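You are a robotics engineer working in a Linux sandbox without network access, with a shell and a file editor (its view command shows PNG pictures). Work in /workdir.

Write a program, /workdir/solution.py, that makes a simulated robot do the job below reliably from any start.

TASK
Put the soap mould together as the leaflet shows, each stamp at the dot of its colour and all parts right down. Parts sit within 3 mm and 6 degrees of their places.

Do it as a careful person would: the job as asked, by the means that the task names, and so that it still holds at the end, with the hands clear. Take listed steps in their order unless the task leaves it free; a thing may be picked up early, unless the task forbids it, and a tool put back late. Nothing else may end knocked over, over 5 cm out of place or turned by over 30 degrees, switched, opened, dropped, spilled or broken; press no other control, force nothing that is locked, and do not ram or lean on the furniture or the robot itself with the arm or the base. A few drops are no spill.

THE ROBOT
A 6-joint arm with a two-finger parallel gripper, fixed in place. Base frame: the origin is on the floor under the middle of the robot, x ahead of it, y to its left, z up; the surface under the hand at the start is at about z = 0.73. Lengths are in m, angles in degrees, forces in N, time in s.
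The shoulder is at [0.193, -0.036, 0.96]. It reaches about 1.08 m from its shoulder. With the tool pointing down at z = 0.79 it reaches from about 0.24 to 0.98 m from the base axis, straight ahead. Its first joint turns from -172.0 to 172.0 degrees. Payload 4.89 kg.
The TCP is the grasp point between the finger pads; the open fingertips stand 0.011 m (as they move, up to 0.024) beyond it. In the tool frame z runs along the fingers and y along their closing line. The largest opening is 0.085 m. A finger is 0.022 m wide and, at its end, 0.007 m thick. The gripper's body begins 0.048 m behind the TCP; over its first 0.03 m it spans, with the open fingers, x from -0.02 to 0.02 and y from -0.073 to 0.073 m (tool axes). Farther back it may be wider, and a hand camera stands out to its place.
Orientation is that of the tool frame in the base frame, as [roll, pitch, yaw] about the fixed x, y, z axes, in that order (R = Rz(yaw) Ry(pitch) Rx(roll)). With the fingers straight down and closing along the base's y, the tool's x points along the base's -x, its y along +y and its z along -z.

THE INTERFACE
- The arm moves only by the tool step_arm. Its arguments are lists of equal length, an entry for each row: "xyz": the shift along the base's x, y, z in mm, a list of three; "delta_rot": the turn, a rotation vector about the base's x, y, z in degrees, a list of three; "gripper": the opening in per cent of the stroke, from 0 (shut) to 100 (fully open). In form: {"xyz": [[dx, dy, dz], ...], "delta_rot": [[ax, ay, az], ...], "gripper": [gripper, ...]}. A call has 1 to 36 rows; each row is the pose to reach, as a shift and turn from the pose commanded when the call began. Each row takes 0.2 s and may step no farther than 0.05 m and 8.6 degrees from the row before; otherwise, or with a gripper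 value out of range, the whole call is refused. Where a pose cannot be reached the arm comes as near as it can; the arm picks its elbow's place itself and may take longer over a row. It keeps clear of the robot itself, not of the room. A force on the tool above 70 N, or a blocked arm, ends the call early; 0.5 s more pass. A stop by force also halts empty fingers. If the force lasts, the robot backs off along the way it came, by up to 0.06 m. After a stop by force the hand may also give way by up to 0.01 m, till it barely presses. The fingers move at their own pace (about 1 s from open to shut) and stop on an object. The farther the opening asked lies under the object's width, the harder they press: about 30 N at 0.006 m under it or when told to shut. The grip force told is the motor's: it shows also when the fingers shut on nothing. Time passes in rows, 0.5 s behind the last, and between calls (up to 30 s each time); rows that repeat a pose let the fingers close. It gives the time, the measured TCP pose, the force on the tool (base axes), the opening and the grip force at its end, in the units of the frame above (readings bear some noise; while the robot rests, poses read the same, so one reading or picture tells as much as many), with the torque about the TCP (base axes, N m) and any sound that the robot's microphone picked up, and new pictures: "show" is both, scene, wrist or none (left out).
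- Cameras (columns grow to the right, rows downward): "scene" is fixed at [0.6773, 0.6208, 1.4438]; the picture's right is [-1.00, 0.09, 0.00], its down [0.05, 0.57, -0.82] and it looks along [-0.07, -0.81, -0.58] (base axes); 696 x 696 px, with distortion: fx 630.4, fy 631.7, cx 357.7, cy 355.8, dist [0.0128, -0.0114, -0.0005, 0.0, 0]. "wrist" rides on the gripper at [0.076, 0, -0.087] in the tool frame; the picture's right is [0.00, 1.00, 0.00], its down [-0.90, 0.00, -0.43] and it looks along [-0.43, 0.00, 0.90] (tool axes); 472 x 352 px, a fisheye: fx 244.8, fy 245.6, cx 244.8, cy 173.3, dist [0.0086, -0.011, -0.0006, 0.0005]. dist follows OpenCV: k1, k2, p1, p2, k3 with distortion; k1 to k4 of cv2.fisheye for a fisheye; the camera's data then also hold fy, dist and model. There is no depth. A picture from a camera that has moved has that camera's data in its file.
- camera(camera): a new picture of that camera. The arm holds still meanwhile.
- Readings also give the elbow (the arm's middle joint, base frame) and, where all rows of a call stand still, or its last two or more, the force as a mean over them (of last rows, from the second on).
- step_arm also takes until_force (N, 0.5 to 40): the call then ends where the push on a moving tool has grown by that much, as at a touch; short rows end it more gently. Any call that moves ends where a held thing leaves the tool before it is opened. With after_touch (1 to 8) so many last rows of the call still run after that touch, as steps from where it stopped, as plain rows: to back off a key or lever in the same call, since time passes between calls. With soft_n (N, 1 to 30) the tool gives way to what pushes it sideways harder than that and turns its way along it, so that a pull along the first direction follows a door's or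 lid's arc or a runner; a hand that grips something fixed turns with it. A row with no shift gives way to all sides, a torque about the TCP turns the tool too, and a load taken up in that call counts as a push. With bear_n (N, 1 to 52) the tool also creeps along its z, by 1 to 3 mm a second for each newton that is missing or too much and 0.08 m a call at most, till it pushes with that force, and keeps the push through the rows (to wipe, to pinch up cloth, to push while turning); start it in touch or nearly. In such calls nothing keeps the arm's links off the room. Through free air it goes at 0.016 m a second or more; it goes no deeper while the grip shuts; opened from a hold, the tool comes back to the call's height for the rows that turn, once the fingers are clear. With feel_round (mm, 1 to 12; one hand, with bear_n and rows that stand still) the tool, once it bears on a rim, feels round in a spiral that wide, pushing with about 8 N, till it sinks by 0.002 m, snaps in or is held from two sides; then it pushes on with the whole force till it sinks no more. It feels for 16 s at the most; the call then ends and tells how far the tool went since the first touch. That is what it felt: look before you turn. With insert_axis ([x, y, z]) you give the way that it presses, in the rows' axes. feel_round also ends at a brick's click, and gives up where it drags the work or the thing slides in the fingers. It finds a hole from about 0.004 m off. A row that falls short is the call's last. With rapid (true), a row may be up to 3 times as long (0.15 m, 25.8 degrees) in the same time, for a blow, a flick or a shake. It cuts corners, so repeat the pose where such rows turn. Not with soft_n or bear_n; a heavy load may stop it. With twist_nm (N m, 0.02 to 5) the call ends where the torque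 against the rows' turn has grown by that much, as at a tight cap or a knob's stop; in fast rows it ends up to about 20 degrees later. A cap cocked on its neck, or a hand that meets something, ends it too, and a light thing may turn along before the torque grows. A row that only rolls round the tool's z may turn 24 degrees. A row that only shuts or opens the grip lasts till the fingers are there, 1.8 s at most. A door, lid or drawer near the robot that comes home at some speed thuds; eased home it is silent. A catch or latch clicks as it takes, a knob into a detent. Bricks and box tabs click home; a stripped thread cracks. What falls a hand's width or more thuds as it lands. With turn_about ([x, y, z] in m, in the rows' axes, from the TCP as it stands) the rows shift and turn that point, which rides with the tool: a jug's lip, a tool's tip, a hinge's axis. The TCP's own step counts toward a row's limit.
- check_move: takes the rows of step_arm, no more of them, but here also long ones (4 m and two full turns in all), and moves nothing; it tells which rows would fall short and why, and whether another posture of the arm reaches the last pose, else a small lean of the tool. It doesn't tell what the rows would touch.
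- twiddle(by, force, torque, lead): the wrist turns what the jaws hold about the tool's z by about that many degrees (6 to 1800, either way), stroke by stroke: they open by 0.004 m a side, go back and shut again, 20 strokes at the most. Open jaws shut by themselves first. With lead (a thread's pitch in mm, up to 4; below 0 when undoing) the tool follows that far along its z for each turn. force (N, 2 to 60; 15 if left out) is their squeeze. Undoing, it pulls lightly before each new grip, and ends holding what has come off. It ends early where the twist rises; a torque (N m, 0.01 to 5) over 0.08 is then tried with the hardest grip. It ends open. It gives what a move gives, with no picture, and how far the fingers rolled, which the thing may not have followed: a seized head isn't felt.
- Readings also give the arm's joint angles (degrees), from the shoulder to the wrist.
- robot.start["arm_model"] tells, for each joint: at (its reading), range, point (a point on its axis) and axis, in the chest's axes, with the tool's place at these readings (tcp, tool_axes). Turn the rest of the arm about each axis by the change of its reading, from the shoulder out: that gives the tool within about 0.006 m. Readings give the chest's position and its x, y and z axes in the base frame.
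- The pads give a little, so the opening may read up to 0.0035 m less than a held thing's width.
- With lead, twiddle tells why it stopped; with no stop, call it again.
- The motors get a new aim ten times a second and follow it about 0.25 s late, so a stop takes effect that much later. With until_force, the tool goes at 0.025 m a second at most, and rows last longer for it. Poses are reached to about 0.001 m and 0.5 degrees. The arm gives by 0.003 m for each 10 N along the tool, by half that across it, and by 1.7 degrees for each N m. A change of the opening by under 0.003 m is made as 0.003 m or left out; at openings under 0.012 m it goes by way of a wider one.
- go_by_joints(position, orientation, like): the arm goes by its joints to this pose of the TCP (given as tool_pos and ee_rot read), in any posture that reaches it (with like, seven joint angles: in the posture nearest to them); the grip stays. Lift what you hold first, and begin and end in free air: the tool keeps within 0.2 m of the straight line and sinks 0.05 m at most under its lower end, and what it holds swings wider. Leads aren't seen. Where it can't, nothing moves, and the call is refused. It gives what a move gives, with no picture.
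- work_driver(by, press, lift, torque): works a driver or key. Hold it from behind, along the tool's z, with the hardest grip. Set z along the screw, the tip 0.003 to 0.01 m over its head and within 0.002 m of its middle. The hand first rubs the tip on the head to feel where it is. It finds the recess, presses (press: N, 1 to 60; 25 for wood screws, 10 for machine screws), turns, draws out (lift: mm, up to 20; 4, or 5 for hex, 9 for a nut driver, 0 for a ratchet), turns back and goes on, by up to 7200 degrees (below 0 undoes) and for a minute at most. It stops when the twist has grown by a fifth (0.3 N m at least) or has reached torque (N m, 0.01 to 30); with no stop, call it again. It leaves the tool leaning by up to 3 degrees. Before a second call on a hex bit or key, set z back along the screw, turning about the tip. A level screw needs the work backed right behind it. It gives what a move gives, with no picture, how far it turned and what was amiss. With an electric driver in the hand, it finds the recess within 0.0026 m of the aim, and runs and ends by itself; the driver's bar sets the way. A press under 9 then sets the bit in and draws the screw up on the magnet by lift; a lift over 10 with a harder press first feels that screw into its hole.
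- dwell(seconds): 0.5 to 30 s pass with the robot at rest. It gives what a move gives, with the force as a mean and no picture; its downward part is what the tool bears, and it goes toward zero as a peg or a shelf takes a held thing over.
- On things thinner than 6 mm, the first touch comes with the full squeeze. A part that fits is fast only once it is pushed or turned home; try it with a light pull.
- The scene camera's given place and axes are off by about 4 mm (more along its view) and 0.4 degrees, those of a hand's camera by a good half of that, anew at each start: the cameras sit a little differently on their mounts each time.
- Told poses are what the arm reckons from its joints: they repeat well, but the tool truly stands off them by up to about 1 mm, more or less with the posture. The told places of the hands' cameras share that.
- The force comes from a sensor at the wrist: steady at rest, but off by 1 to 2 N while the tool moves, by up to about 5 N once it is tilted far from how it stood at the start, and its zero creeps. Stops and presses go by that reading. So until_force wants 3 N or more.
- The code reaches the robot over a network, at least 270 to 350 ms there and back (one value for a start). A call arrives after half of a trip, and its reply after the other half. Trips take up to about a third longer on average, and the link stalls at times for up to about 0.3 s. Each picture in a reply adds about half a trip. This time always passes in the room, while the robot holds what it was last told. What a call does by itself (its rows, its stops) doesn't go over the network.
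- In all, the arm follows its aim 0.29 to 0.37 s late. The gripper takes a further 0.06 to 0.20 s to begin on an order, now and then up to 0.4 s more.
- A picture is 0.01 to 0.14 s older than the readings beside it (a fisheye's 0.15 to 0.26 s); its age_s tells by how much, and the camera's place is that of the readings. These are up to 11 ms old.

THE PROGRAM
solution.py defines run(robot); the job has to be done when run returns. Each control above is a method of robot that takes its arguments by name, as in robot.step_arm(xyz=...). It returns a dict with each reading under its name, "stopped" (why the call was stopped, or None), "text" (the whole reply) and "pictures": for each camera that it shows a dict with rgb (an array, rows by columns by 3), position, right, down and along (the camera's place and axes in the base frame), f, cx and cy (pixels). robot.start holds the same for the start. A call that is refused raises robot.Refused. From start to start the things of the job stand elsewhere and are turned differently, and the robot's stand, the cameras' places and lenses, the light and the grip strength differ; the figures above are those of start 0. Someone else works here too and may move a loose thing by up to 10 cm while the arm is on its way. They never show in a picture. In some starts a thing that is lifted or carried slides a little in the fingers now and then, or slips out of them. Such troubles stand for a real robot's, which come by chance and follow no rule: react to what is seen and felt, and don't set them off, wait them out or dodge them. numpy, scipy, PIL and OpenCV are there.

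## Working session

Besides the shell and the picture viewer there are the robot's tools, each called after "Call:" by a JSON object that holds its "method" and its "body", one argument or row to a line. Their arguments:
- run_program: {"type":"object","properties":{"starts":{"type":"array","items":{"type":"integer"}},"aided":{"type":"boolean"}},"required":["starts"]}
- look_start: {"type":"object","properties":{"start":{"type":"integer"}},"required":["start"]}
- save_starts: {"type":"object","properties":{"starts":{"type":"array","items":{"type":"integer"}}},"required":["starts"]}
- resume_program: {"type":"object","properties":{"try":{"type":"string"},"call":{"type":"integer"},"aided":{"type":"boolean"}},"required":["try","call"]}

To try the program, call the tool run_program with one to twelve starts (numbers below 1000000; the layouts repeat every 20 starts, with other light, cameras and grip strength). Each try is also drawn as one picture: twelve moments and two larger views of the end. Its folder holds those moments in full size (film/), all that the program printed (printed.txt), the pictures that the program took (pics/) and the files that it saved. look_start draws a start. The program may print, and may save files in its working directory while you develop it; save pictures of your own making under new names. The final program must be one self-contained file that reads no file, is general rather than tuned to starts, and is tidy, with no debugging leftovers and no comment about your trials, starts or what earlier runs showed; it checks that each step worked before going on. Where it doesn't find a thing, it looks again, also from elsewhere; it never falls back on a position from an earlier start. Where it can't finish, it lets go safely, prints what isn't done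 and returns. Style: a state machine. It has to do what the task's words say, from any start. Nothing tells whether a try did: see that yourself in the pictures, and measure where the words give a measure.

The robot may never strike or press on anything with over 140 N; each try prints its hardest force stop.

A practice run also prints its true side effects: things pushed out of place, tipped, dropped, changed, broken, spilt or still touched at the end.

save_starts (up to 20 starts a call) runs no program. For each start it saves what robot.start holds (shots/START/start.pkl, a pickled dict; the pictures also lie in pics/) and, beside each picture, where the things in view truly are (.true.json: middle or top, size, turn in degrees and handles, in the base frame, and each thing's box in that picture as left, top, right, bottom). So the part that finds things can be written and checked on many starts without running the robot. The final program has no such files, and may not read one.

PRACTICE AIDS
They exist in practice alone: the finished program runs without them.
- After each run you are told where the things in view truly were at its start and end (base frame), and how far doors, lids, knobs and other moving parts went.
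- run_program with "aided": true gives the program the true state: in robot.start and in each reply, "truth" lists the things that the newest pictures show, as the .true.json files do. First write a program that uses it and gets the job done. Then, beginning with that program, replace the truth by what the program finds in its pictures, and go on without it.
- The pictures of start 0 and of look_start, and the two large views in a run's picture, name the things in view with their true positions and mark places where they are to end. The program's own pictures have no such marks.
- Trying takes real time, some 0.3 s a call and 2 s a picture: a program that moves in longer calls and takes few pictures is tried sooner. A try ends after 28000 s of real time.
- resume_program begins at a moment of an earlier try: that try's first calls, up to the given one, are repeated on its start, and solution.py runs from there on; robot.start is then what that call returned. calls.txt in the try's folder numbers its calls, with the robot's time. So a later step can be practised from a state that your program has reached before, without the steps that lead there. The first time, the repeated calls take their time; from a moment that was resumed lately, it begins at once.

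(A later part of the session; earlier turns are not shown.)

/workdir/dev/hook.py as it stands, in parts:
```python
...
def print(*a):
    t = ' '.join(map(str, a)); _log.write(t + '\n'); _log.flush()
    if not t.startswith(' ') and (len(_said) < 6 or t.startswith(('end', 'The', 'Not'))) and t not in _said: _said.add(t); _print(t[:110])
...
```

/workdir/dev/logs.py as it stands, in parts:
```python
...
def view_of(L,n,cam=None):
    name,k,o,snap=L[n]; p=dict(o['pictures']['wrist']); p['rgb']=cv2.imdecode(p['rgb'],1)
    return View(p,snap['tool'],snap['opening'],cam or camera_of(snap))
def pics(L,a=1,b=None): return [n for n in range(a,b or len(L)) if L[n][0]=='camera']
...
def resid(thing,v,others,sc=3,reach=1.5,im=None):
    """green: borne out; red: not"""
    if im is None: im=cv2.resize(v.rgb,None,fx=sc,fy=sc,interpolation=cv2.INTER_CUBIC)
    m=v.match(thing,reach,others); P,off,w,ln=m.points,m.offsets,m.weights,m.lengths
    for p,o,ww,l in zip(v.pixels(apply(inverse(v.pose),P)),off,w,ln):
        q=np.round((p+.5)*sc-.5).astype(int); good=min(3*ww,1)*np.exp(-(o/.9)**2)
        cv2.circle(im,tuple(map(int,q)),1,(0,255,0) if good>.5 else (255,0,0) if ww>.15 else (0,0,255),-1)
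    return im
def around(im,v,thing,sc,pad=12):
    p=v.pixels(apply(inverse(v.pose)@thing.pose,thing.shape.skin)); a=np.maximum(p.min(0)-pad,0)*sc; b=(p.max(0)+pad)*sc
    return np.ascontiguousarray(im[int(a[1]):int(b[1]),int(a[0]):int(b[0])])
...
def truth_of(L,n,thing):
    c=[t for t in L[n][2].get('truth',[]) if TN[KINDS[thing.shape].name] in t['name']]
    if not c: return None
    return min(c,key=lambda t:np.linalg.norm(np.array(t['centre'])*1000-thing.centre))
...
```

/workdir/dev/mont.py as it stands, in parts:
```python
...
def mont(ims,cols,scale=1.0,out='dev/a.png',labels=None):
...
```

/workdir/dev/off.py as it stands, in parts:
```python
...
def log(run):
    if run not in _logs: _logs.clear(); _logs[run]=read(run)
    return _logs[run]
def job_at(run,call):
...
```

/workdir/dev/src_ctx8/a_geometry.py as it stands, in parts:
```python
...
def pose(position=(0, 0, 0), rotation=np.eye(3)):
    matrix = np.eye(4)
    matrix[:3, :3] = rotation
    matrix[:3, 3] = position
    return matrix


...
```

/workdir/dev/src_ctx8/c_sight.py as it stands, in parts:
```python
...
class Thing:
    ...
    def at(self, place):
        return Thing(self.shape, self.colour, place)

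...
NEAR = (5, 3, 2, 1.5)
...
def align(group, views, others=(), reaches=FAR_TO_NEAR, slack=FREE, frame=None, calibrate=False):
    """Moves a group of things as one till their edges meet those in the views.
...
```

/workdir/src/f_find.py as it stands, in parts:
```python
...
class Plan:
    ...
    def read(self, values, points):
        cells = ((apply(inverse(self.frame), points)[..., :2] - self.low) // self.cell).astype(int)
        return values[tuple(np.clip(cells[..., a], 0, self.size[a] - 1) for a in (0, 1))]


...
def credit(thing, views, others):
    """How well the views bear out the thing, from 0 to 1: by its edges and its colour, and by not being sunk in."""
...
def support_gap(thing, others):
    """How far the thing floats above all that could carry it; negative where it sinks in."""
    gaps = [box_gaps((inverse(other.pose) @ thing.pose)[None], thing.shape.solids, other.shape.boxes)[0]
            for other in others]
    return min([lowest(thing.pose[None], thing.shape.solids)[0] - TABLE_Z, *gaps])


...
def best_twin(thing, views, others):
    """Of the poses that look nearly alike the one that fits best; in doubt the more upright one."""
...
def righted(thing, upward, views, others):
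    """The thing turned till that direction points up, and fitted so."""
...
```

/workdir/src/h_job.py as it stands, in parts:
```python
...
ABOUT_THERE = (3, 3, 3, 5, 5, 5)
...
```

View /workdir/runs/020_start60/film.png

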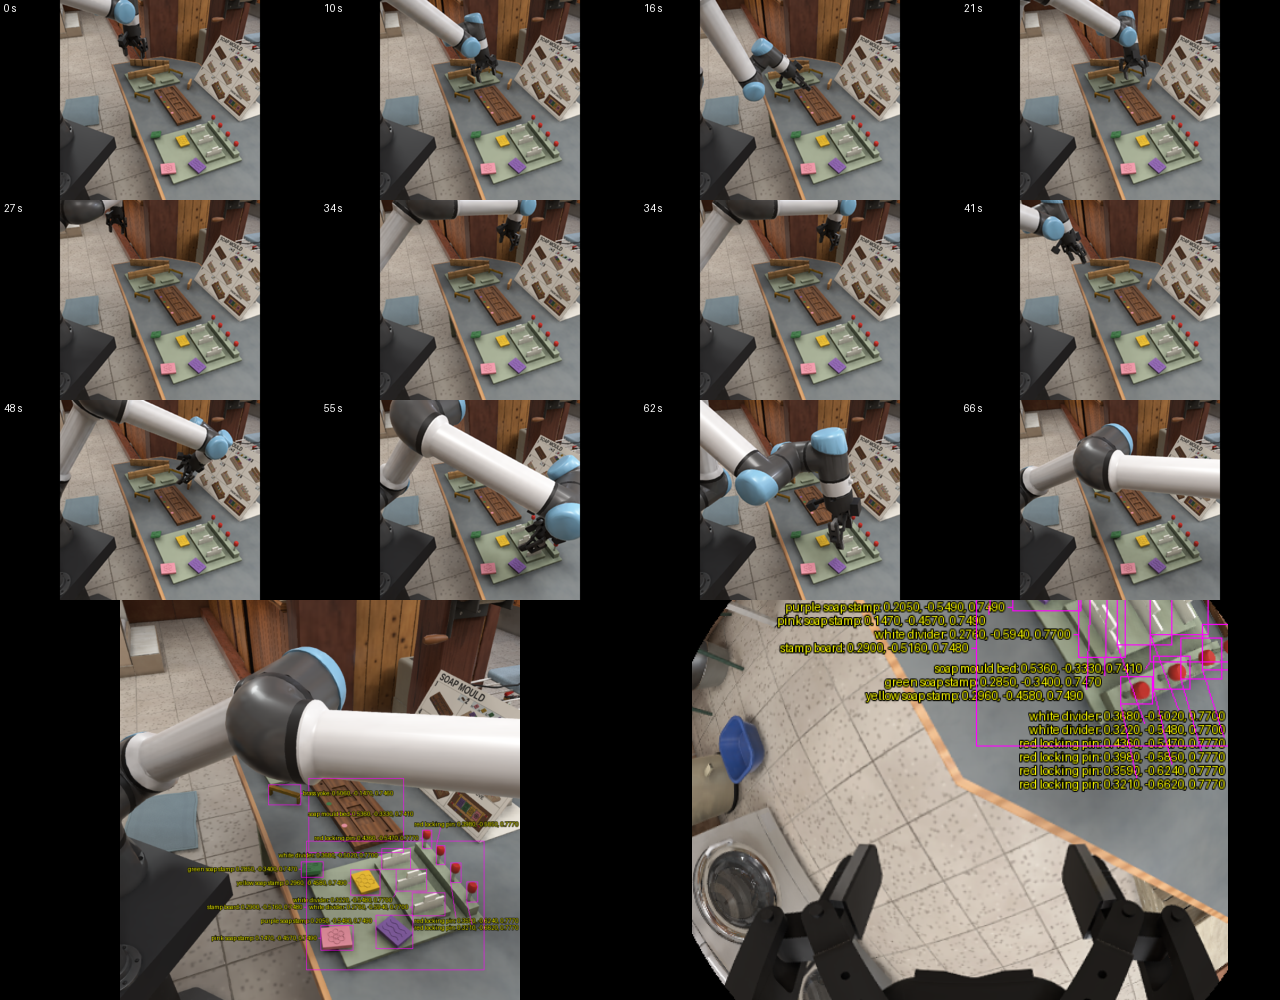

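```bash
cd /workdir; cat > dev/t_72.py <<'EOF'
exec(open('dev/off.py').read())
run='020_start72'; L=log(run); job=job_at(run,131); p=job.part; O=job.others
ns=pics(L,132,142); print(ns); V=[view_of(L,n,job.camera) for n in ns]
print('prior',p.centre,p.pose[2,:3],truth_of(L,ns[0],p))
for k in (2,3,4):
    v=V[:k]; q=p.at(p.pose); align([q],v,O,(8,6,*NEAR),ABOUT_THERE); print(k,'aligned',q.centre,q.pose[2,:3],credit(q,v,O))
    q2=q.at(q.pose); align([q2],v,O,NEAR); print('   free',q2.centre,q2.pose[2,:3],credit(q2,v,O))
    l=righted(q,q.pose[:3,2],v,O); print('   level',l.centre,credit(l,v,O),support_gap(l,O))
    t=best_twin(l,v,O); print('   twin',t.centre,t.pose[2,:3],credit(t,v,O))
    t2=best_twin(q,v,O); print('   twin of own',t2.centre,t2.pose[2,:3],credit(t2,v,O))
mont([around(resid(x,v,O),v,x,3) for x in (l,q2) for v in V],4)
EOF
python3 dev/t_72.py; grep -n "stamp pink" runs/020_start72/log.txt | head
```

```text
[133, 135, 139, 141]
prior [ 270.96 -581.14  739.85] [0.26 0.03 0.97] {'name': 'pink soap stamp', 'centre': [0.27, -0.581, 0.74], 'size': [0.042, 0.054, 0.014], 'yaw': 116.0, 'tilt': 10, 'foot_top_z': [0.728, 0.752]}
2 aligned [ 270.76 -580.9   740.26] [0.18 0.06 0.98] 0.7091151382156272
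   free [ 270.76 -580.9   740.23] [0.18 0.04 0.98] 0.7007021624706263
   level [ 270.91 -581.5   740.2 ] 0.6502072592004532 -3.552823571594047
   twin [ 270.93 -581.37  739.95] [0.01 0.05 1.  ] 0.7051969390902392
   twin of own [ 270.76 -580.9   740.23] [0.18 0.04 0.98] 0.7007021624706263
3 aligned [ 270.51 -581.    739.96] [0.18 0.05 0.98] 0.7269124887144514
   free [ 270.52 -580.99  739.96] [0.17 0.05 0.98] 0.7210694604264437
   level [ 270.7  -581.76  740.17] 0.5470642324874886 -3.576768836264317
   twin [ 270.85 -581.65  740.61] [-0.05  0.05  1.  ] 0.6203065036210546
   twin of own [ 270.52 -580.99  739.96] [0.17 0.05 0.98] 0.7210694604264437
4 aligned [ 270.62 -581.08  739.86] [0.13 0.06 0.99] 0.7004693105885591
   free [ 270.63 -581.08  739.83] [0.13 0.06 0.99] 0.6994472271096719
   level [ 270.71 -581.67  740.23] 0.4779400614350822 -3.5204534579035913
   twin [ 270.81 -581.61  740.97] [-0.09  0.08  0.99] 0.5064460912841313
   twin of own [ 270.63 -581.08  739.83] [0.13 0.06 0.99] 0.6994472271096719
29:    stamp pink 572 0.81 credit 0.81 fresh 0.89 [ 270.86 -581.19  739.46] [0.22 0.03 0.97] 5
30:    stamp pink 572 0.74 credit 0.81 fresh 0.89 [ 270.87 -581.19  739.46] [0.22 0.03 0.97] 5
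31:    stamp pink 572 0.62 credit 0.13 fresh 0.85 [ 270.07 -579.09  741.87] [-0.74  0.33  0.59] 5
32:    stamp pink 572 0.67 credit 0.81 fresh 0.89 [ 270.87 -581.19  739.46] [-0.22 -0.03  0.97] 5
33:    stamp pink 572 0.63 credit 0.18 fresh 0.7 [ 279.57 -574.05  754.11] [-0.21  0.98  0.01] 5
133:    stamp pink 570 0.67 credit 0.56 fresh 0.78 [ 636.83 -546.15  757.52] [0.04 0.17 0.99] 5
134:    stamp pink 570 0.67 credit 0.56 fresh 0.78 [ 636.83 -546.15  757.52] [-0.04 -0.17  0.99] 5
135:    stamp pink 570 0.58 credit 0.36 fresh 0.69 [ 635.4  -541.38  759.5 ] [-0.84 -0.53  0.16] 5
136:    stamp pink 570 0.61 credit 0.56 fresh 0.78 [ 636.83 -546.15  757.52] [-0.04 -0.17  0.99] 5
137:    stamp pink 570 0.55 credit 0.34 fresh 0.58 [ 636.63 -539.2   760.28] [ 0.24 -0.95  0.19] 5
```

View /workdir/dev/a.png

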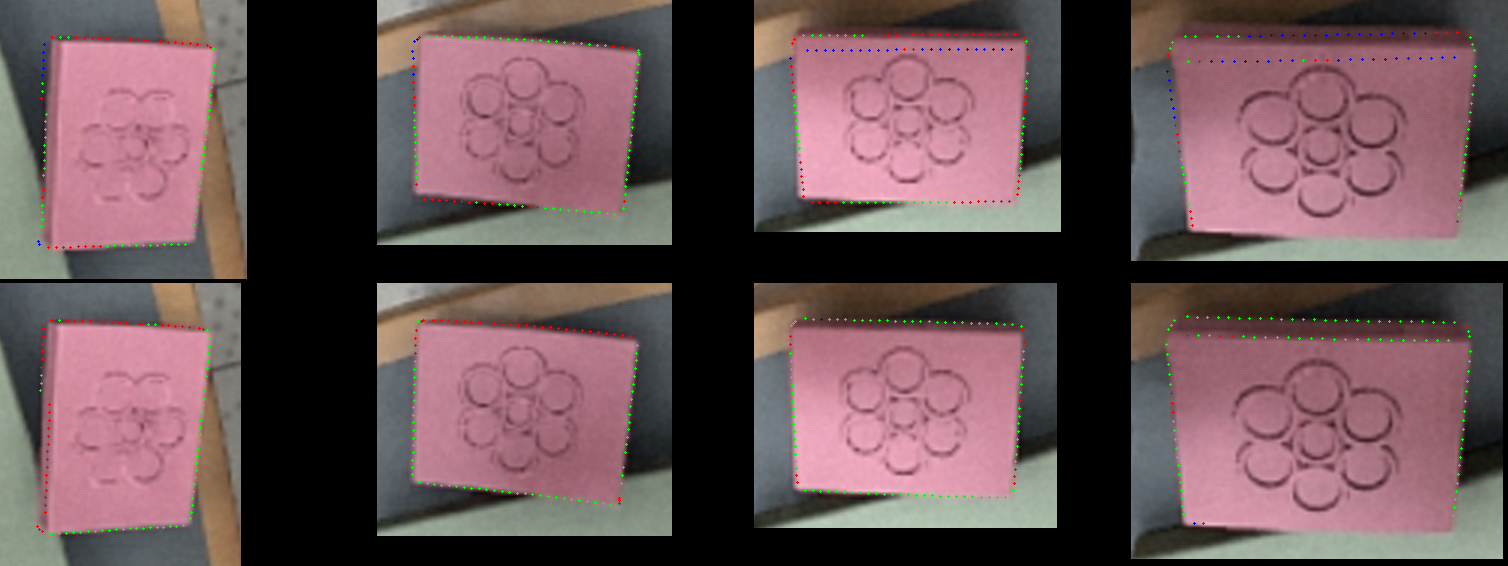

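```bash
cd /workdir && ls && wc -l src/*.py && ls runs | tail -20
```

```text
__pycache__
dev
fake
pics
runs
shots
solution.py
src
start0
    97 src/a_geometry.py
   171 src/b_shapes.py
   342 src/c_sight.py
   191 src/d_arm.py
   105 src/e_kit.py
   312 src/f_find.py
   409 src/g_plan.py
   601 src/h_job.py
  2228 total
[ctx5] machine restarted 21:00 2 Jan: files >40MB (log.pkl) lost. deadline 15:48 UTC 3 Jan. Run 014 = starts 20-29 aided
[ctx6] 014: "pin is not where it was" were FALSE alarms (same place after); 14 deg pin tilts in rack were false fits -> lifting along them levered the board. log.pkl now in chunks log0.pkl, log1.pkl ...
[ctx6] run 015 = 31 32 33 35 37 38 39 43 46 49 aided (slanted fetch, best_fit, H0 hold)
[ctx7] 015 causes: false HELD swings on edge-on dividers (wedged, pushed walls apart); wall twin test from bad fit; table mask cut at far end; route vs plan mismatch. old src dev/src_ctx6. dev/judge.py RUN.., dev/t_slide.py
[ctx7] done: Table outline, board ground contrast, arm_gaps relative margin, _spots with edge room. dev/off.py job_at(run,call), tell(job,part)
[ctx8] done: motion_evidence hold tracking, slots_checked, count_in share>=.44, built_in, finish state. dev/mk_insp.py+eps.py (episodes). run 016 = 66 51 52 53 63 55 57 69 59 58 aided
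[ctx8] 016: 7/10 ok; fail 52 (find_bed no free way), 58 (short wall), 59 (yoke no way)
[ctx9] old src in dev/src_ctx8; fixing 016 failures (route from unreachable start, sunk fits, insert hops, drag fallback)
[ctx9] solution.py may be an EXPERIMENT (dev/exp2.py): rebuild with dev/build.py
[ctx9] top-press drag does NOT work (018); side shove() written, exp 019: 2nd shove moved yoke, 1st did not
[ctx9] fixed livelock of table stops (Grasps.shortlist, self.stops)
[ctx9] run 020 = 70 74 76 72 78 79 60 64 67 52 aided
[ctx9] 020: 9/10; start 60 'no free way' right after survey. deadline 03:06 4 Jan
016_start59
016_start63
016_start66
016_start69
017_start0
017_start39
018_start39
019_start39
020_start52
020_start60
020_start64
020_start67
020_start70
020_start72
020_start74
020_start76
020_start78
020_start79
f0
f1
```

```bash
cd /workdir && cat src/g_plan.py
```

```text
# ---------------------------------------------------------------- room to move

AMPLE = 25.0        # gaps are not told apart beyond this
APPROACH = 45.0     # the hand comes in and leaves along its fingers from this far
STAND_RADIUS, STAND_TOP = 240.0, 805.0      # the robot's own pedestal
SLANTS = (-32, -24, -16, -8, 8, 16, 24, 32)
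OVERHEAD = 828.0    # what travels stays above this height, clear of all that stands on the table


def box_gaps(poses, own, other):
    """The least gap between boxes at each pose and other boxes, along the best separating axis."""
    turns, axes = poses[:, :3, :3], np.broadcast_to(np.eye(3), (len(poses), 3, 3))
    crossed = np.cross(axes[:, :, None], transposed(turns)[:, None]).reshape(-1, 9, 3)
    axes = transposed(np.concatenate([axes, transposed(turns), unit(crossed + 1e-6)], 1))
    apart = (apply_each(poses, own.mean(1)) @ axes)[:, :, None] - (other.mean(1) @ axes)[:, None]
    spans = ((np.ptp(own, axis=1) @ abs(transposed(turns) @ axes))[:, :, None]
             + (np.ptp(other, axis=1) @ abs(axes))[:, None])
    return (abs(apart) - spans / 2).max(3).min((1, 2))


def ball_gaps(centres, radii, boxes):
    """The least gap between each row of balls and the boxes."""
    outside = np.maximum(abs(centres[:, :, None] - boxes.mean(1)) - np.ptp(boxes, axis=1) / 2, 0)
    return (np.linalg.norm(outside, axis=3).min(2) - radii).min(1)


class Space:
    """The room that the table, the tall things behind it and the things on it leave."""

    def __init__(self, model, table, things):
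        self.model, self.table, self.things = model, table, things

    def _tall_gap(self, points, radii=0.0):
        return (self.table.read(self.table.room, points) - radii - 15).min(1) if self.table else AMPLE

    def thing_gaps(self, poses, boxes):
        points = apply_each(poses, corners(boxes))
        low, high, gaps = points.min(1) - AMPLE, points.max(1) + AMPLE, np.full(len(poses), AMPLE)
        for thing in self.things:
            extent = apply(thing.pose, corners(thing.shape.bounds))
            near = np.flatnonzero(np.all((low < extent.max(0)) & (high > extent.min(0)), 1))
            for rows in np.array_split(near, len(near) // 500 + 1):
                gaps[rows] = np.minimum(gaps[rows],
                                        box_gaps(inverse(thing.pose) @ poses[rows], boxes, thing.shape.solids))
        return np.minimum(gaps, self._tall_gap(points))

    def gaps(self, poses, boxes):
        return np.minimum(self.thing_gaps(poses, boxes), lowest(poses, boxes) - TABLE_Z)

    def arm_gaps(self, tools, load=None):
        """How far the wrist and forearm keep from everything at each pose; minus infinity where it is out of reach."""
        centres, radii = self.model.balls(tools)
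        above = centres[..., 2] - radii
        off_stand = np.maximum(np.linalg.norm(centres[..., :2], axis=2) - radii - STAND_RADIUS, above - STAND_TOP)
        gaps = np.minimum(np.minimum(above - TABLE_Z, off_stand).min(1), self._tall_gap(centres, radii))
        for thing in self.things:
            gaps = np.minimum(gaps, ball_gaps(apply(inverse(thing.pose), centres), radii, thing.shape.bounds[None]))
        if load:
            local = apply_each(inverse(tools @ load.pose), centres)
            gaps = np.minimum(gaps, ball_gaps(local, radii, load.shape.bounds[None]))
        return np.where(self.model.reaches(tools), gaps, -np.inf)

    def raised(self, tool, height):
        """The pose raised to the height, and drawn in as far as the arm needs to reach it."""
        lift, inward = UP * max(height - tool[2, 3], 0), self.model.inward(tool)
        tries = np.array([moved(tool, lift + inward * d) for d in sorted(range(-90, 300, 15), key=abs)])
        return tries[self.model.reaches(tries).argmax()]

    def route(self, start, end, hand):
        """A free way between two poses, as low and direct as can be, or None."""
        ends = np.array([start, end])
        margin = min(10, hand.least(self.gaps, ends).min() - 1)
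        arm_margin = np.clip(self.arm_gaps(ends, hand.load).min() - 8, -12, 5)
        swing = self.model.swing(start, end)
        overhead = OVERHEAD + np.max(swing[:, 2, 3] - hand.least(lowest, swing))
        nearby = np.all(np.array(gap_between(start, end)) < (50, 20))
        ways = [(overhead + extra, bow) for extra in (0, 50, 130, 240) for bow in (0, 70, 150, 250)]
        for height, bow in [(0, 0)] * int(nearby) + ways:
            up, over = (self.raised(tool, height) for tool in ends)
            path = np.array([*straight(start, up, 15), *self.model.swing(up, over, bow), *straight(over, end, 15)])
            beyond = np.linalg.norm(path[:, :3, 3] - start[:3, 3], axis=1) > 30
            beyond[:self.model.reaches(path).argmax()] = False
            if (np.all(self.arm_gaps(path[beyond], hand.load) > arm_margin)
                    and hand.least(self.gaps, path).min() > margin):
                return path
        if DEBUG: print('   route', start[:3, 3], end[:3, 3], margin, hand.least(self.gaps, path).min(), len(path), hand.least(self.gaps, path).argmin(), np.flatnonzero(~self.model.reaches(path))[[0, -1] if not self.model.reaches(path).all() else []], np.flatnonzero(self.arm_gaps(path, hand.load) <= arm_margin)[:3], np.degrees(self.model.solve(ends)[0]).round().ravel())
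        return None


# ---------------------------------------------------------------- grasps

@dataclass
class Grasps:
    """Tool poses in a part's frame that pinch one width of it, with what each costs."""
    tools: np.ndarray
    costs: np.ndarray
    width: float
    opening: float
    slant: float = 0.0      # degrees by which the pads are not parallel to the part's faces

    def only(self, rows, extra=0.0):
        return replace(self, tools=self.tools[rows], costs=(self.costs + extra)[rows])

    def shortlist(self):
        """For each direction of the hand the best few, and the best of each shallower depth."""
        ranked, kept = self.only(np.argsort(self.costs)), []
        groups = np.unique(ranked.tools[:, :3, :3].reshape(-1, 9).round(2), axis=0, return_inverse=True)[1].ravel()
        depths = np.round(np.sum(ranked.tools[:, :3, 3] * ranked.tools[:, :3, 2], 1) / 1.5)
        for rows in (np.flatnonzero(groups == group) for group in np.unique(groups)):
            levels, firsts = np.unique(depths[rows], return_index=True)
            kept += [*rows[:7], *rows[firsts[levels < depths[rows[0]]][-4:]]]
        return ranked.only(np.unique(kept))


def between_pads(width):
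    """The middle between the pads where they bear on a part, in the tool frame."""
    return shift(z=tip_reach(width) - 8)


def pinches(block, axis):
    """Tool poses all round a block that close across one axis of it."""
    size, axes = block[1] - block[0], np.roll(np.eye(3), 1 - axis, 0)
    steps = np.maximum(size / 10, 2)
    thin = (size < 5) & (np.arange(3) != axis)
    counts = np.where(thin | (np.arange(3) == axis), 0, (size / 2 + 4) // steps)
    tips = block.mean(0) + np.array(list(itertools.product(*(
        np.arange(-n, n + 1) * step for n, step in zip(counts, steps)))))
    turns = [pose(rotation=axes.T) @ turn("y", pitch) @ side @ shift(z=-tip_reach(size[axis]))
             for pitch in range(0, 360, 15) for side in HALF_TURNS]
    tools = np.array([moved(np.array(turns), tip) for tip in tips]).reshape(-1, 4, 4)
    for across in np.flatnonzero(thin):     # a finger's corner reaches just short of the far face
        reach = size[across] / 2 - 0.8 - 11 * abs(tools[:, across, 0])
        tools[:, across, 3] += np.sign(tools[:, across, 2].round(3)) * reach
    return tools


def grip_costs(shape, block, axis, tools):
    """What speaks against pinches: little pad on the block, pad far from the tips, a long lever."""
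    width = np.ptp(block[:, axis])
    pad = grid(box(22, 0, (tip_reach(width) - 30, tip_reach(width))), 2)
    touching = True
    for side in (-width / 2, width / 2):
        points = apply_each(np.float32(tools), np.float32(pad + (0, side, 0)))
        touching &= np.all((points > block[0]) & (points < block[1]) | (np.arange(3) == axis), 2)
    area = touching.sum(1) * 4.0
    middle = touching @ pad * 4 / np.maximum(area, 1)[:, None]
    lever = (apply_each(tools, middle[:, None])[:, 0] - shape.centre) * np.where(shape.size > 50, 1, 0.2)
    costs = (np.maximum(260 / np.maximum(area, 1) - 1, 0) * 0.9 + abs(middle[:, 0]) / 4
             + np.maximum(tip_reach(width) - middle[:, 2] - 9, 0) / 4
             + np.linalg.norm(lever, axis=1) * (0.02 + KINDS[shape].weight / 50))
    return np.where(area >= 8, costs, np.inf)


@functools.cache
def grasps_of(shape, slant=0):
    """Every way to pinch the shape with enough of the pads, the hand clear of it."""
    families = []
    for block, axis in KINDS[shape].grips:
        width = np.ptp(block[:, axis])
        opening = width + 16 + 0.6 * abs(slant)
        tools = pinches(block, axis) @ between_pads(width) @ turn("x", slant) @ inverse(between_pads(width))
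        costs = grip_costs(shape, block, axis, tools)
        grasps = Grasps(tools, costs, width, min(opening, 85), slant).only(np.isfinite(costs))
        hand = hand_boxes(min(opening - 8, 85), approach=APPROACH)
        families.append(grasps.only(np.concatenate([
            (box_gaps(some, hand[:4], shape.solids) > 3) & (box_gaps(some, hand[4:], shape.solids) > 3.9)
            for some in np.array_split(grasps.tools, 12)])))
    return families


def lean_of(tools):
    return np.degrees(np.arccos(np.clip(-tools[:, 2, 2], -1, 1)))


def strain(model, tools):
    """What speaks against tool poses: a lean of the hand, and joints near the ends of their travel."""
    joints, reached = model.solve(tools)
    spare = np.degrees(np.minimum(joints - model.limits[:, 0], model.limits[:, 1] - joints)).min(1)
    lean = lean_of(tools)
    return np.where(reached & (lean < 68), (lean / 35) ** 2 + np.maximum(12 - spare, 0) / 8, np.inf)


def hand_costs(space, tools, width, opening, rise):
    """What it costs to bring the hand to each pose, work the jaws and lift; infinite where it cannot."""
    model = space.model
    costs = strain(model, tools)
    rows = np.flatnonzero(np.isfinite(costs))
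    before = tools[rows] @ shift(z=-APPROACH)
    overhead = np.any([model.reaches(moved(before, UP * 90 + model.inward(before) * d)) for d in (0, 60, 150)], 0)
    rows = rows[model.reaches(before) & overhead & model.reaches(moved(tools[rows], UP * rise))]
    gaps = space.gaps(tools[rows], hand_boxes(opening, width, APPROACH))
    rows, gaps = rows[gaps > 0.6], gaps[gaps > 0.6]
    fine = np.minimum(space.arm_gaps(tools[rows]), space.arm_gaps(tools[rows] @ shift(z=-APPROACH))) > 10
    result = np.full(len(tools), np.inf)
    result[rows[fine]] = (costs[rows] + np.maximum(1 - gaps / 6, 0) ** 2 * 3)[fine]
    return result


@dataclass
class Move:
    """One transfer of a part: how it is taken, and where it goes. Without a seat it goes on the table."""
    cost: float
    grasp: np.ndarray
    width: float
    opening: float
    slant: float
    target: np.ndarray
    seat: Seat = None


class Planner:
    """Finds the next transfer on a part's way into one of the seats."""

    def __init__(self, space, bed, seats, whim, random):
        self.space, self.bed, self.seats = space, bed, seats
        self.whim, self.random = whim, random

    def takes(self, part, slant=0):
        """The grasps that can take the part as it lies."""
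        spins = KINDS[PIN].symmetries[:6] if part.shape is PIN else [STAND]
        rise = 40 if part.shape in (PIN, DIVIDER) and part.pose[2, 2] > 0.9 else 20
        found = []
        for family in grasps_of(part.shape, slant):
            tools = np.concatenate([spin @ family.tools for spin in spins])
            costs = np.tile(family.costs, len(spins)) + self.whim * self.random.random(len(tools))
            level = abs((part.pose @ tools)[:, 2, 1]) < (0.3 if part.shape is PIN else 0.75)
            for opening, extra in ((family.opening, 0), (max(family.opening - 10, family.width + 6), 1.5)):
                grasps = Grasps(tools[level], costs[level] + extra, family.width, opening, slant)
                more = hand_costs(self.space, part.pose @ grasps.tools, grasps.width, opening, rise)
                found.append(grasps.only(np.isfinite(more), more))
                level[level] = ~(more < 1.5)
        return [grasps for grasps in found if len(grasps.costs)]

    def puts(self, part, families, targets, play, rise):
        """For each target pose the best move there, if there is one."""
        moves = [None] * len(targets)
        for grasps in families if len(targets) else ():
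            grasps = grasps.shortlist()
            tools = (targets[:, None] @ grasps.tools).reshape(-1, 4, 4)
            costs = hand_costs(self.space, tools, grasps.width, min(grasps.width + play, 85), rise)
            for i, row in enumerate(costs.reshape(len(targets), -1) + grasps.costs):
                if row.min() < (moves[i].cost if moves[i] else np.inf):
                    moves[i] = Move(row.min(), grasps.tools[row.argmin()], grasps.width, grasps.opening,
                                    grasps.slant, targets[i])
        return moves

    def into_seat(self, part, families):
        best, entry = None, KINDS[part.shape].entry
        if entry > 10:      # what goes in deep is best held from straight above
            families = [grasps.only(slice(None), lean_of(grasps.tools) / 9) for grasps in families]
        for seat in self.seats:
            for move in filter(None, self.puts(part, families, seat.poses(self.bed), 6, entry + 30)):
                joints = self.space.model.solve(np.array([part.pose, move.target]) @ move.grasp)[0]
                move.cost += abs(joints[1, 5] - joints[0, 5]) / 6 + abs(joints[1, 5]) / 10
                if best is None or move.cost < best.cost:
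                    move.seat, best = seat, move
        return best

    def _spots(self, shape, stands):
        """Poses in which a part could be set down on the bare table, at the roomiest places within easy reach."""
        table = self.space.table
        points = table.points[::3, ::3][table.inside[::3, ::3] > 30]
        room = np.minimum(table.read(table.room, points) - 60, table.read(table.inside, points)).clip(max=110)
        for thing in self.space.things:
            local = apply(inverse(thing.pose), points + UP * 10)[:, None]
            room = np.minimum(room, ball_gaps(local, 0, thing.shape.bounds[None]))
        worth = room - abs(np.linalg.norm((points - self.space.model.base)[:, :2], axis=1) - 580) / 6
        lying = np.array([turn("z", heading(table.frame) + yaw) @ stand @ shift(*-shape.centre)
                          for stand in stands for yaw in range(0, 360, 30)])
        lying = moved(lying, -UP * lowest(lying, shape.solids)[:, None])
        spots = []
        while len(spots) < 3 and worth.max() > -20:
            point = points[worth.argmax()]
            targets = moved(lying, point)
            on_table = table.read(table.inside, apply_each(targets, corners(shape.bounds))).min(1) > 12
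            targets = targets[on_table & (self.space.thing_gaps(targets, shape.solids) > 12)]
            worth[np.linalg.norm(points - point, axis=1) < (130 if len(targets) else 40)] = -np.inf
            spots += [targets] if len(targets) else []
        return np.concatenate(spots) if spots else lying[:0]

    def onto_table(self, part, families, stands):
        """The moves that set the part down on the table, grouped by how it then stands, best first."""
        groups = {}
        for move in sorted(filter(None, self.puts(part, families, self._spots(part.shape, stands), 16, 20)),
                           key=lambda move: move.cost):
            groups.setdefault(tuple(move.target[2, :3].round()), []).append(move)
        return list(groups.values())

    def onward(self, part, families, stops):
        """The best move that brings the part into a seat with just so many stops on the table."""
        if not stops or not families:
            return self.into_seat(part, families)
        best = None
        for group in self.onto_table(part, families, KINDS[part.shape].stands):
            for move in group[:5 if stops == 1 else 1]:
                there = part.at(move.target)
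                later = self.onward(there, self.takes(there), stops - 1)
                if later:
                    move.cost += later.cost + 3
                    best = move if best is None or move.cost < best.cost else best
        return best

    def plan(self, part, families=None, least_stops=0):
        """The best next move; more stops on the table are looked into only while the best is poor."""
        families = self.takes(part) if families is None else families
        best = None
        for stops in range(least_stops, 3):
            move = self.onward(part, families, stops)
            if move and (best is None or move.cost < best.cost):
                best = move
            if best and best.cost < 7 + 9 * stops:
                break
        return best

    def fetch(self, part):
        """A slanted pinch that brings a part from where the jaws cannot get square to it, and leaves it as it lay."""
        stand = max(KINDS[part.shape].stands, key=lambda stand: stand[2, :3] @ part.pose[2, :3])
        families = [grasps.only(slice(None), abs(slant) / 10) for slant in SLANTS for grasps in self.takes(part, slant)]
        for move in sum(self.onto_table(part, families, [stand]), [])[:4]:
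            if later := self.plan(part.at(move.target)):
                return replace(move, cost=move.cost + later.cost + 5)
        return None

    def first_move(self, part):
        """The best move for a part that is not yet held, or None."""
        move = self.plan(part)
        fetch = None if move and move.cost < 16 else self.fetch(part)
        return min(filter(None, (move, fetch)), key=lambda move: move.cost, default=None)

    def shove(self, part):
        """Where the shut fingers begin and end a push that slides the part to where it can be gripped, or None."""
        space, table, skin = self.space, self.space.table, apply(part.pose, part.shape.skin)
        beside = Space(space.model, table, [*space.things, part])
        level = skin[:, 2].min() + min(0.4 * np.ptp(skin[:, 2]), 6)
        outward = np.cross(UP, space.model.inward(part.pose))
        leans = [from_twist(np.r_[0, 0, 0, outward * np.radians(lean)]) for lean in (0, 20, 35)]
        best, least = None, np.inf
        for bearing in range(0, 360, 15):
            frame = shift(*part.centre[:2], level) @ turn("z", bearing)
            ways, local = np.linspace(0, 28, 8)[:, None] * frame[:3, 0], apply(inverse(frame), skin)
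            gaps = space.thing_gaps(np.array([moved(part.pose, way + UP * 2) for way in ways]), part.shape.solids)
            if gaps.min() < min(gaps[0], 0) - 0.5 or table.read(table.inside, part.centre + ways[-1]) < 50:
                continue
            tips = np.array([(ahead.min() - 19, aside, 0) for aside in range(-60, 61, 2)
                             if len(ahead := local[abs(local[:, 1] - aside) < 7.5, 0])])
            hands = np.array([lean @ turn("z", bearing + spin) @ DOWN @ shift(z=-tip_reach(0))
                              for lean in leans for spin in (90, -90)])
            hands = moved(hands, -UP * lowest(hands, finger_boxes(0))[:, None])
            tools = np.concatenate([moved(hands, tip) for tip in apply(frame, tips)])
            costs = (hand_costs(beside, tools, 0, 0, 20) + np.repeat(abs(tips[:, 1]), len(hands)) / 20
                     + sum(hand_costs(space, moved(tools, frame[:3, 0] * far), 0, 0, 20) for far in (20, 40)))
            if np.isfinite(costs.min()):
                after = [grasps.costs.min() for grasps in self.takes(part.at(moved(part.pose, ways[-1])))]
                cost = costs.min() + min(after, default=30) - 3 * min(gaps.min(), 2) + self.whim * self.random.random()
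                if cost < least:
                    best, least = (tools[costs.argmin()], moved(tools[costs.argmin()], frame[:3, 0] * 40)), cost
        return best

    def anywhere(self, load, families):
        """A move that just puts a held part on the table: so that it stands, or else as it hangs."""
        for stands in (KINDS[load.shape].stands, [pose(rotation=load.pose[:3, :3])]):
            if groups := self.onto_table(load, families, stands):
                return groups[0][0]
        return None


# ---------------------------------------------------------------- where to look from

class Outlooks:
    """Tool poses from which the camera sees given points; it picks them to complement each other."""
    LEANS = np.array([turn("z", toward) @ turn("y", lean) @ turn("z", spin) @ DOWN
                      for lean in (0, 14, 28, 42) for toward in range(0, 360, 45 if lean else 360)
                      for spin in range(0, 360, 30)])
    NEED = np.array([1.0, 1.0, 0.7, 0.3, 0.1])

    def __init__(self, space, hand, sample, eye, points, aims, distance, random):
        ray = (self.LEANS @ eye)[:, :3, :3] @ unit(np.array([0, -0.29, 1]))
        tools = moved(self.LEANS, -(self.LEANS @ eye)[:, :3, 3] - distance * ray)
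        tools = np.concatenate([moved(tools, aim) for aim in aims])
        tools = moved(tools, UP * np.maximum(OVERHEAD - 12 - hand.least(lowest, tools), 0)[:, None])
        tools = random.permutation(tools[np.isfinite(strain(space.model, tools))])[:900]
        self.tools = tools[(hand.least(space.gaps, tools) > 12) & (space.arm_gaps(tools, hand.load) > 10)]
        self.model, self.points = space.model, points
        eyes = self.tools @ eye
        rays = points - eyes[:, None, :3, 3]
        covered = sample.locate_local(rays @ eyes[:, :3, :3])[2]
        for thing in space.things if len(aims) == 1 else ():
            local = apply(inverse(thing.pose), np.broadcast_to(points, rays.shape).reshape(-1, 3))
            covered &= ~screened(local, local - rays.reshape(-1, 3) @ thing.pose[:3, :3],
                                 thing.shape.boxes).reshape(covered.shape)
        self.worth = covered * np.minimum(distance / np.linalg.norm(rays, axis=2), 1) ** 1.5
        self.rays, self.novelty = unit(rays), np.ones(covered.shape)
        self.times_seen = np.zeros(len(points), int)

    def pick(self, start, spin=None):
        """The most telling pose still left, not too far from start; spin asks for an angle of the last joint."""
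        joints = self.model.solve(self.tools)[0]
        far = abs(joints - self.model.solve(start)[0]) @ (0, 0, 0, 0.1, 0.1, 0.15)
        if spin is not None:
            far = (joints[:, 5] - np.radians(spin)) ** 2 * 4
        need = self.NEED[np.minimum(self.times_seen, len(self.NEED) - 1)]
        best = np.argmax((self.worth * self.novelty) @ need * np.exp(-far - strain(self.model, self.tools) / 4))
        seen = self.worth[best] > 0.3
        apart = np.linalg.norm(self.rays - self.rays[best], axis=2) / 0.7
        self.novelty = np.where(seen, np.minimum(self.novelty, apart), self.novelty)
        self.times_seen += seen
        return self.tools[best]
```

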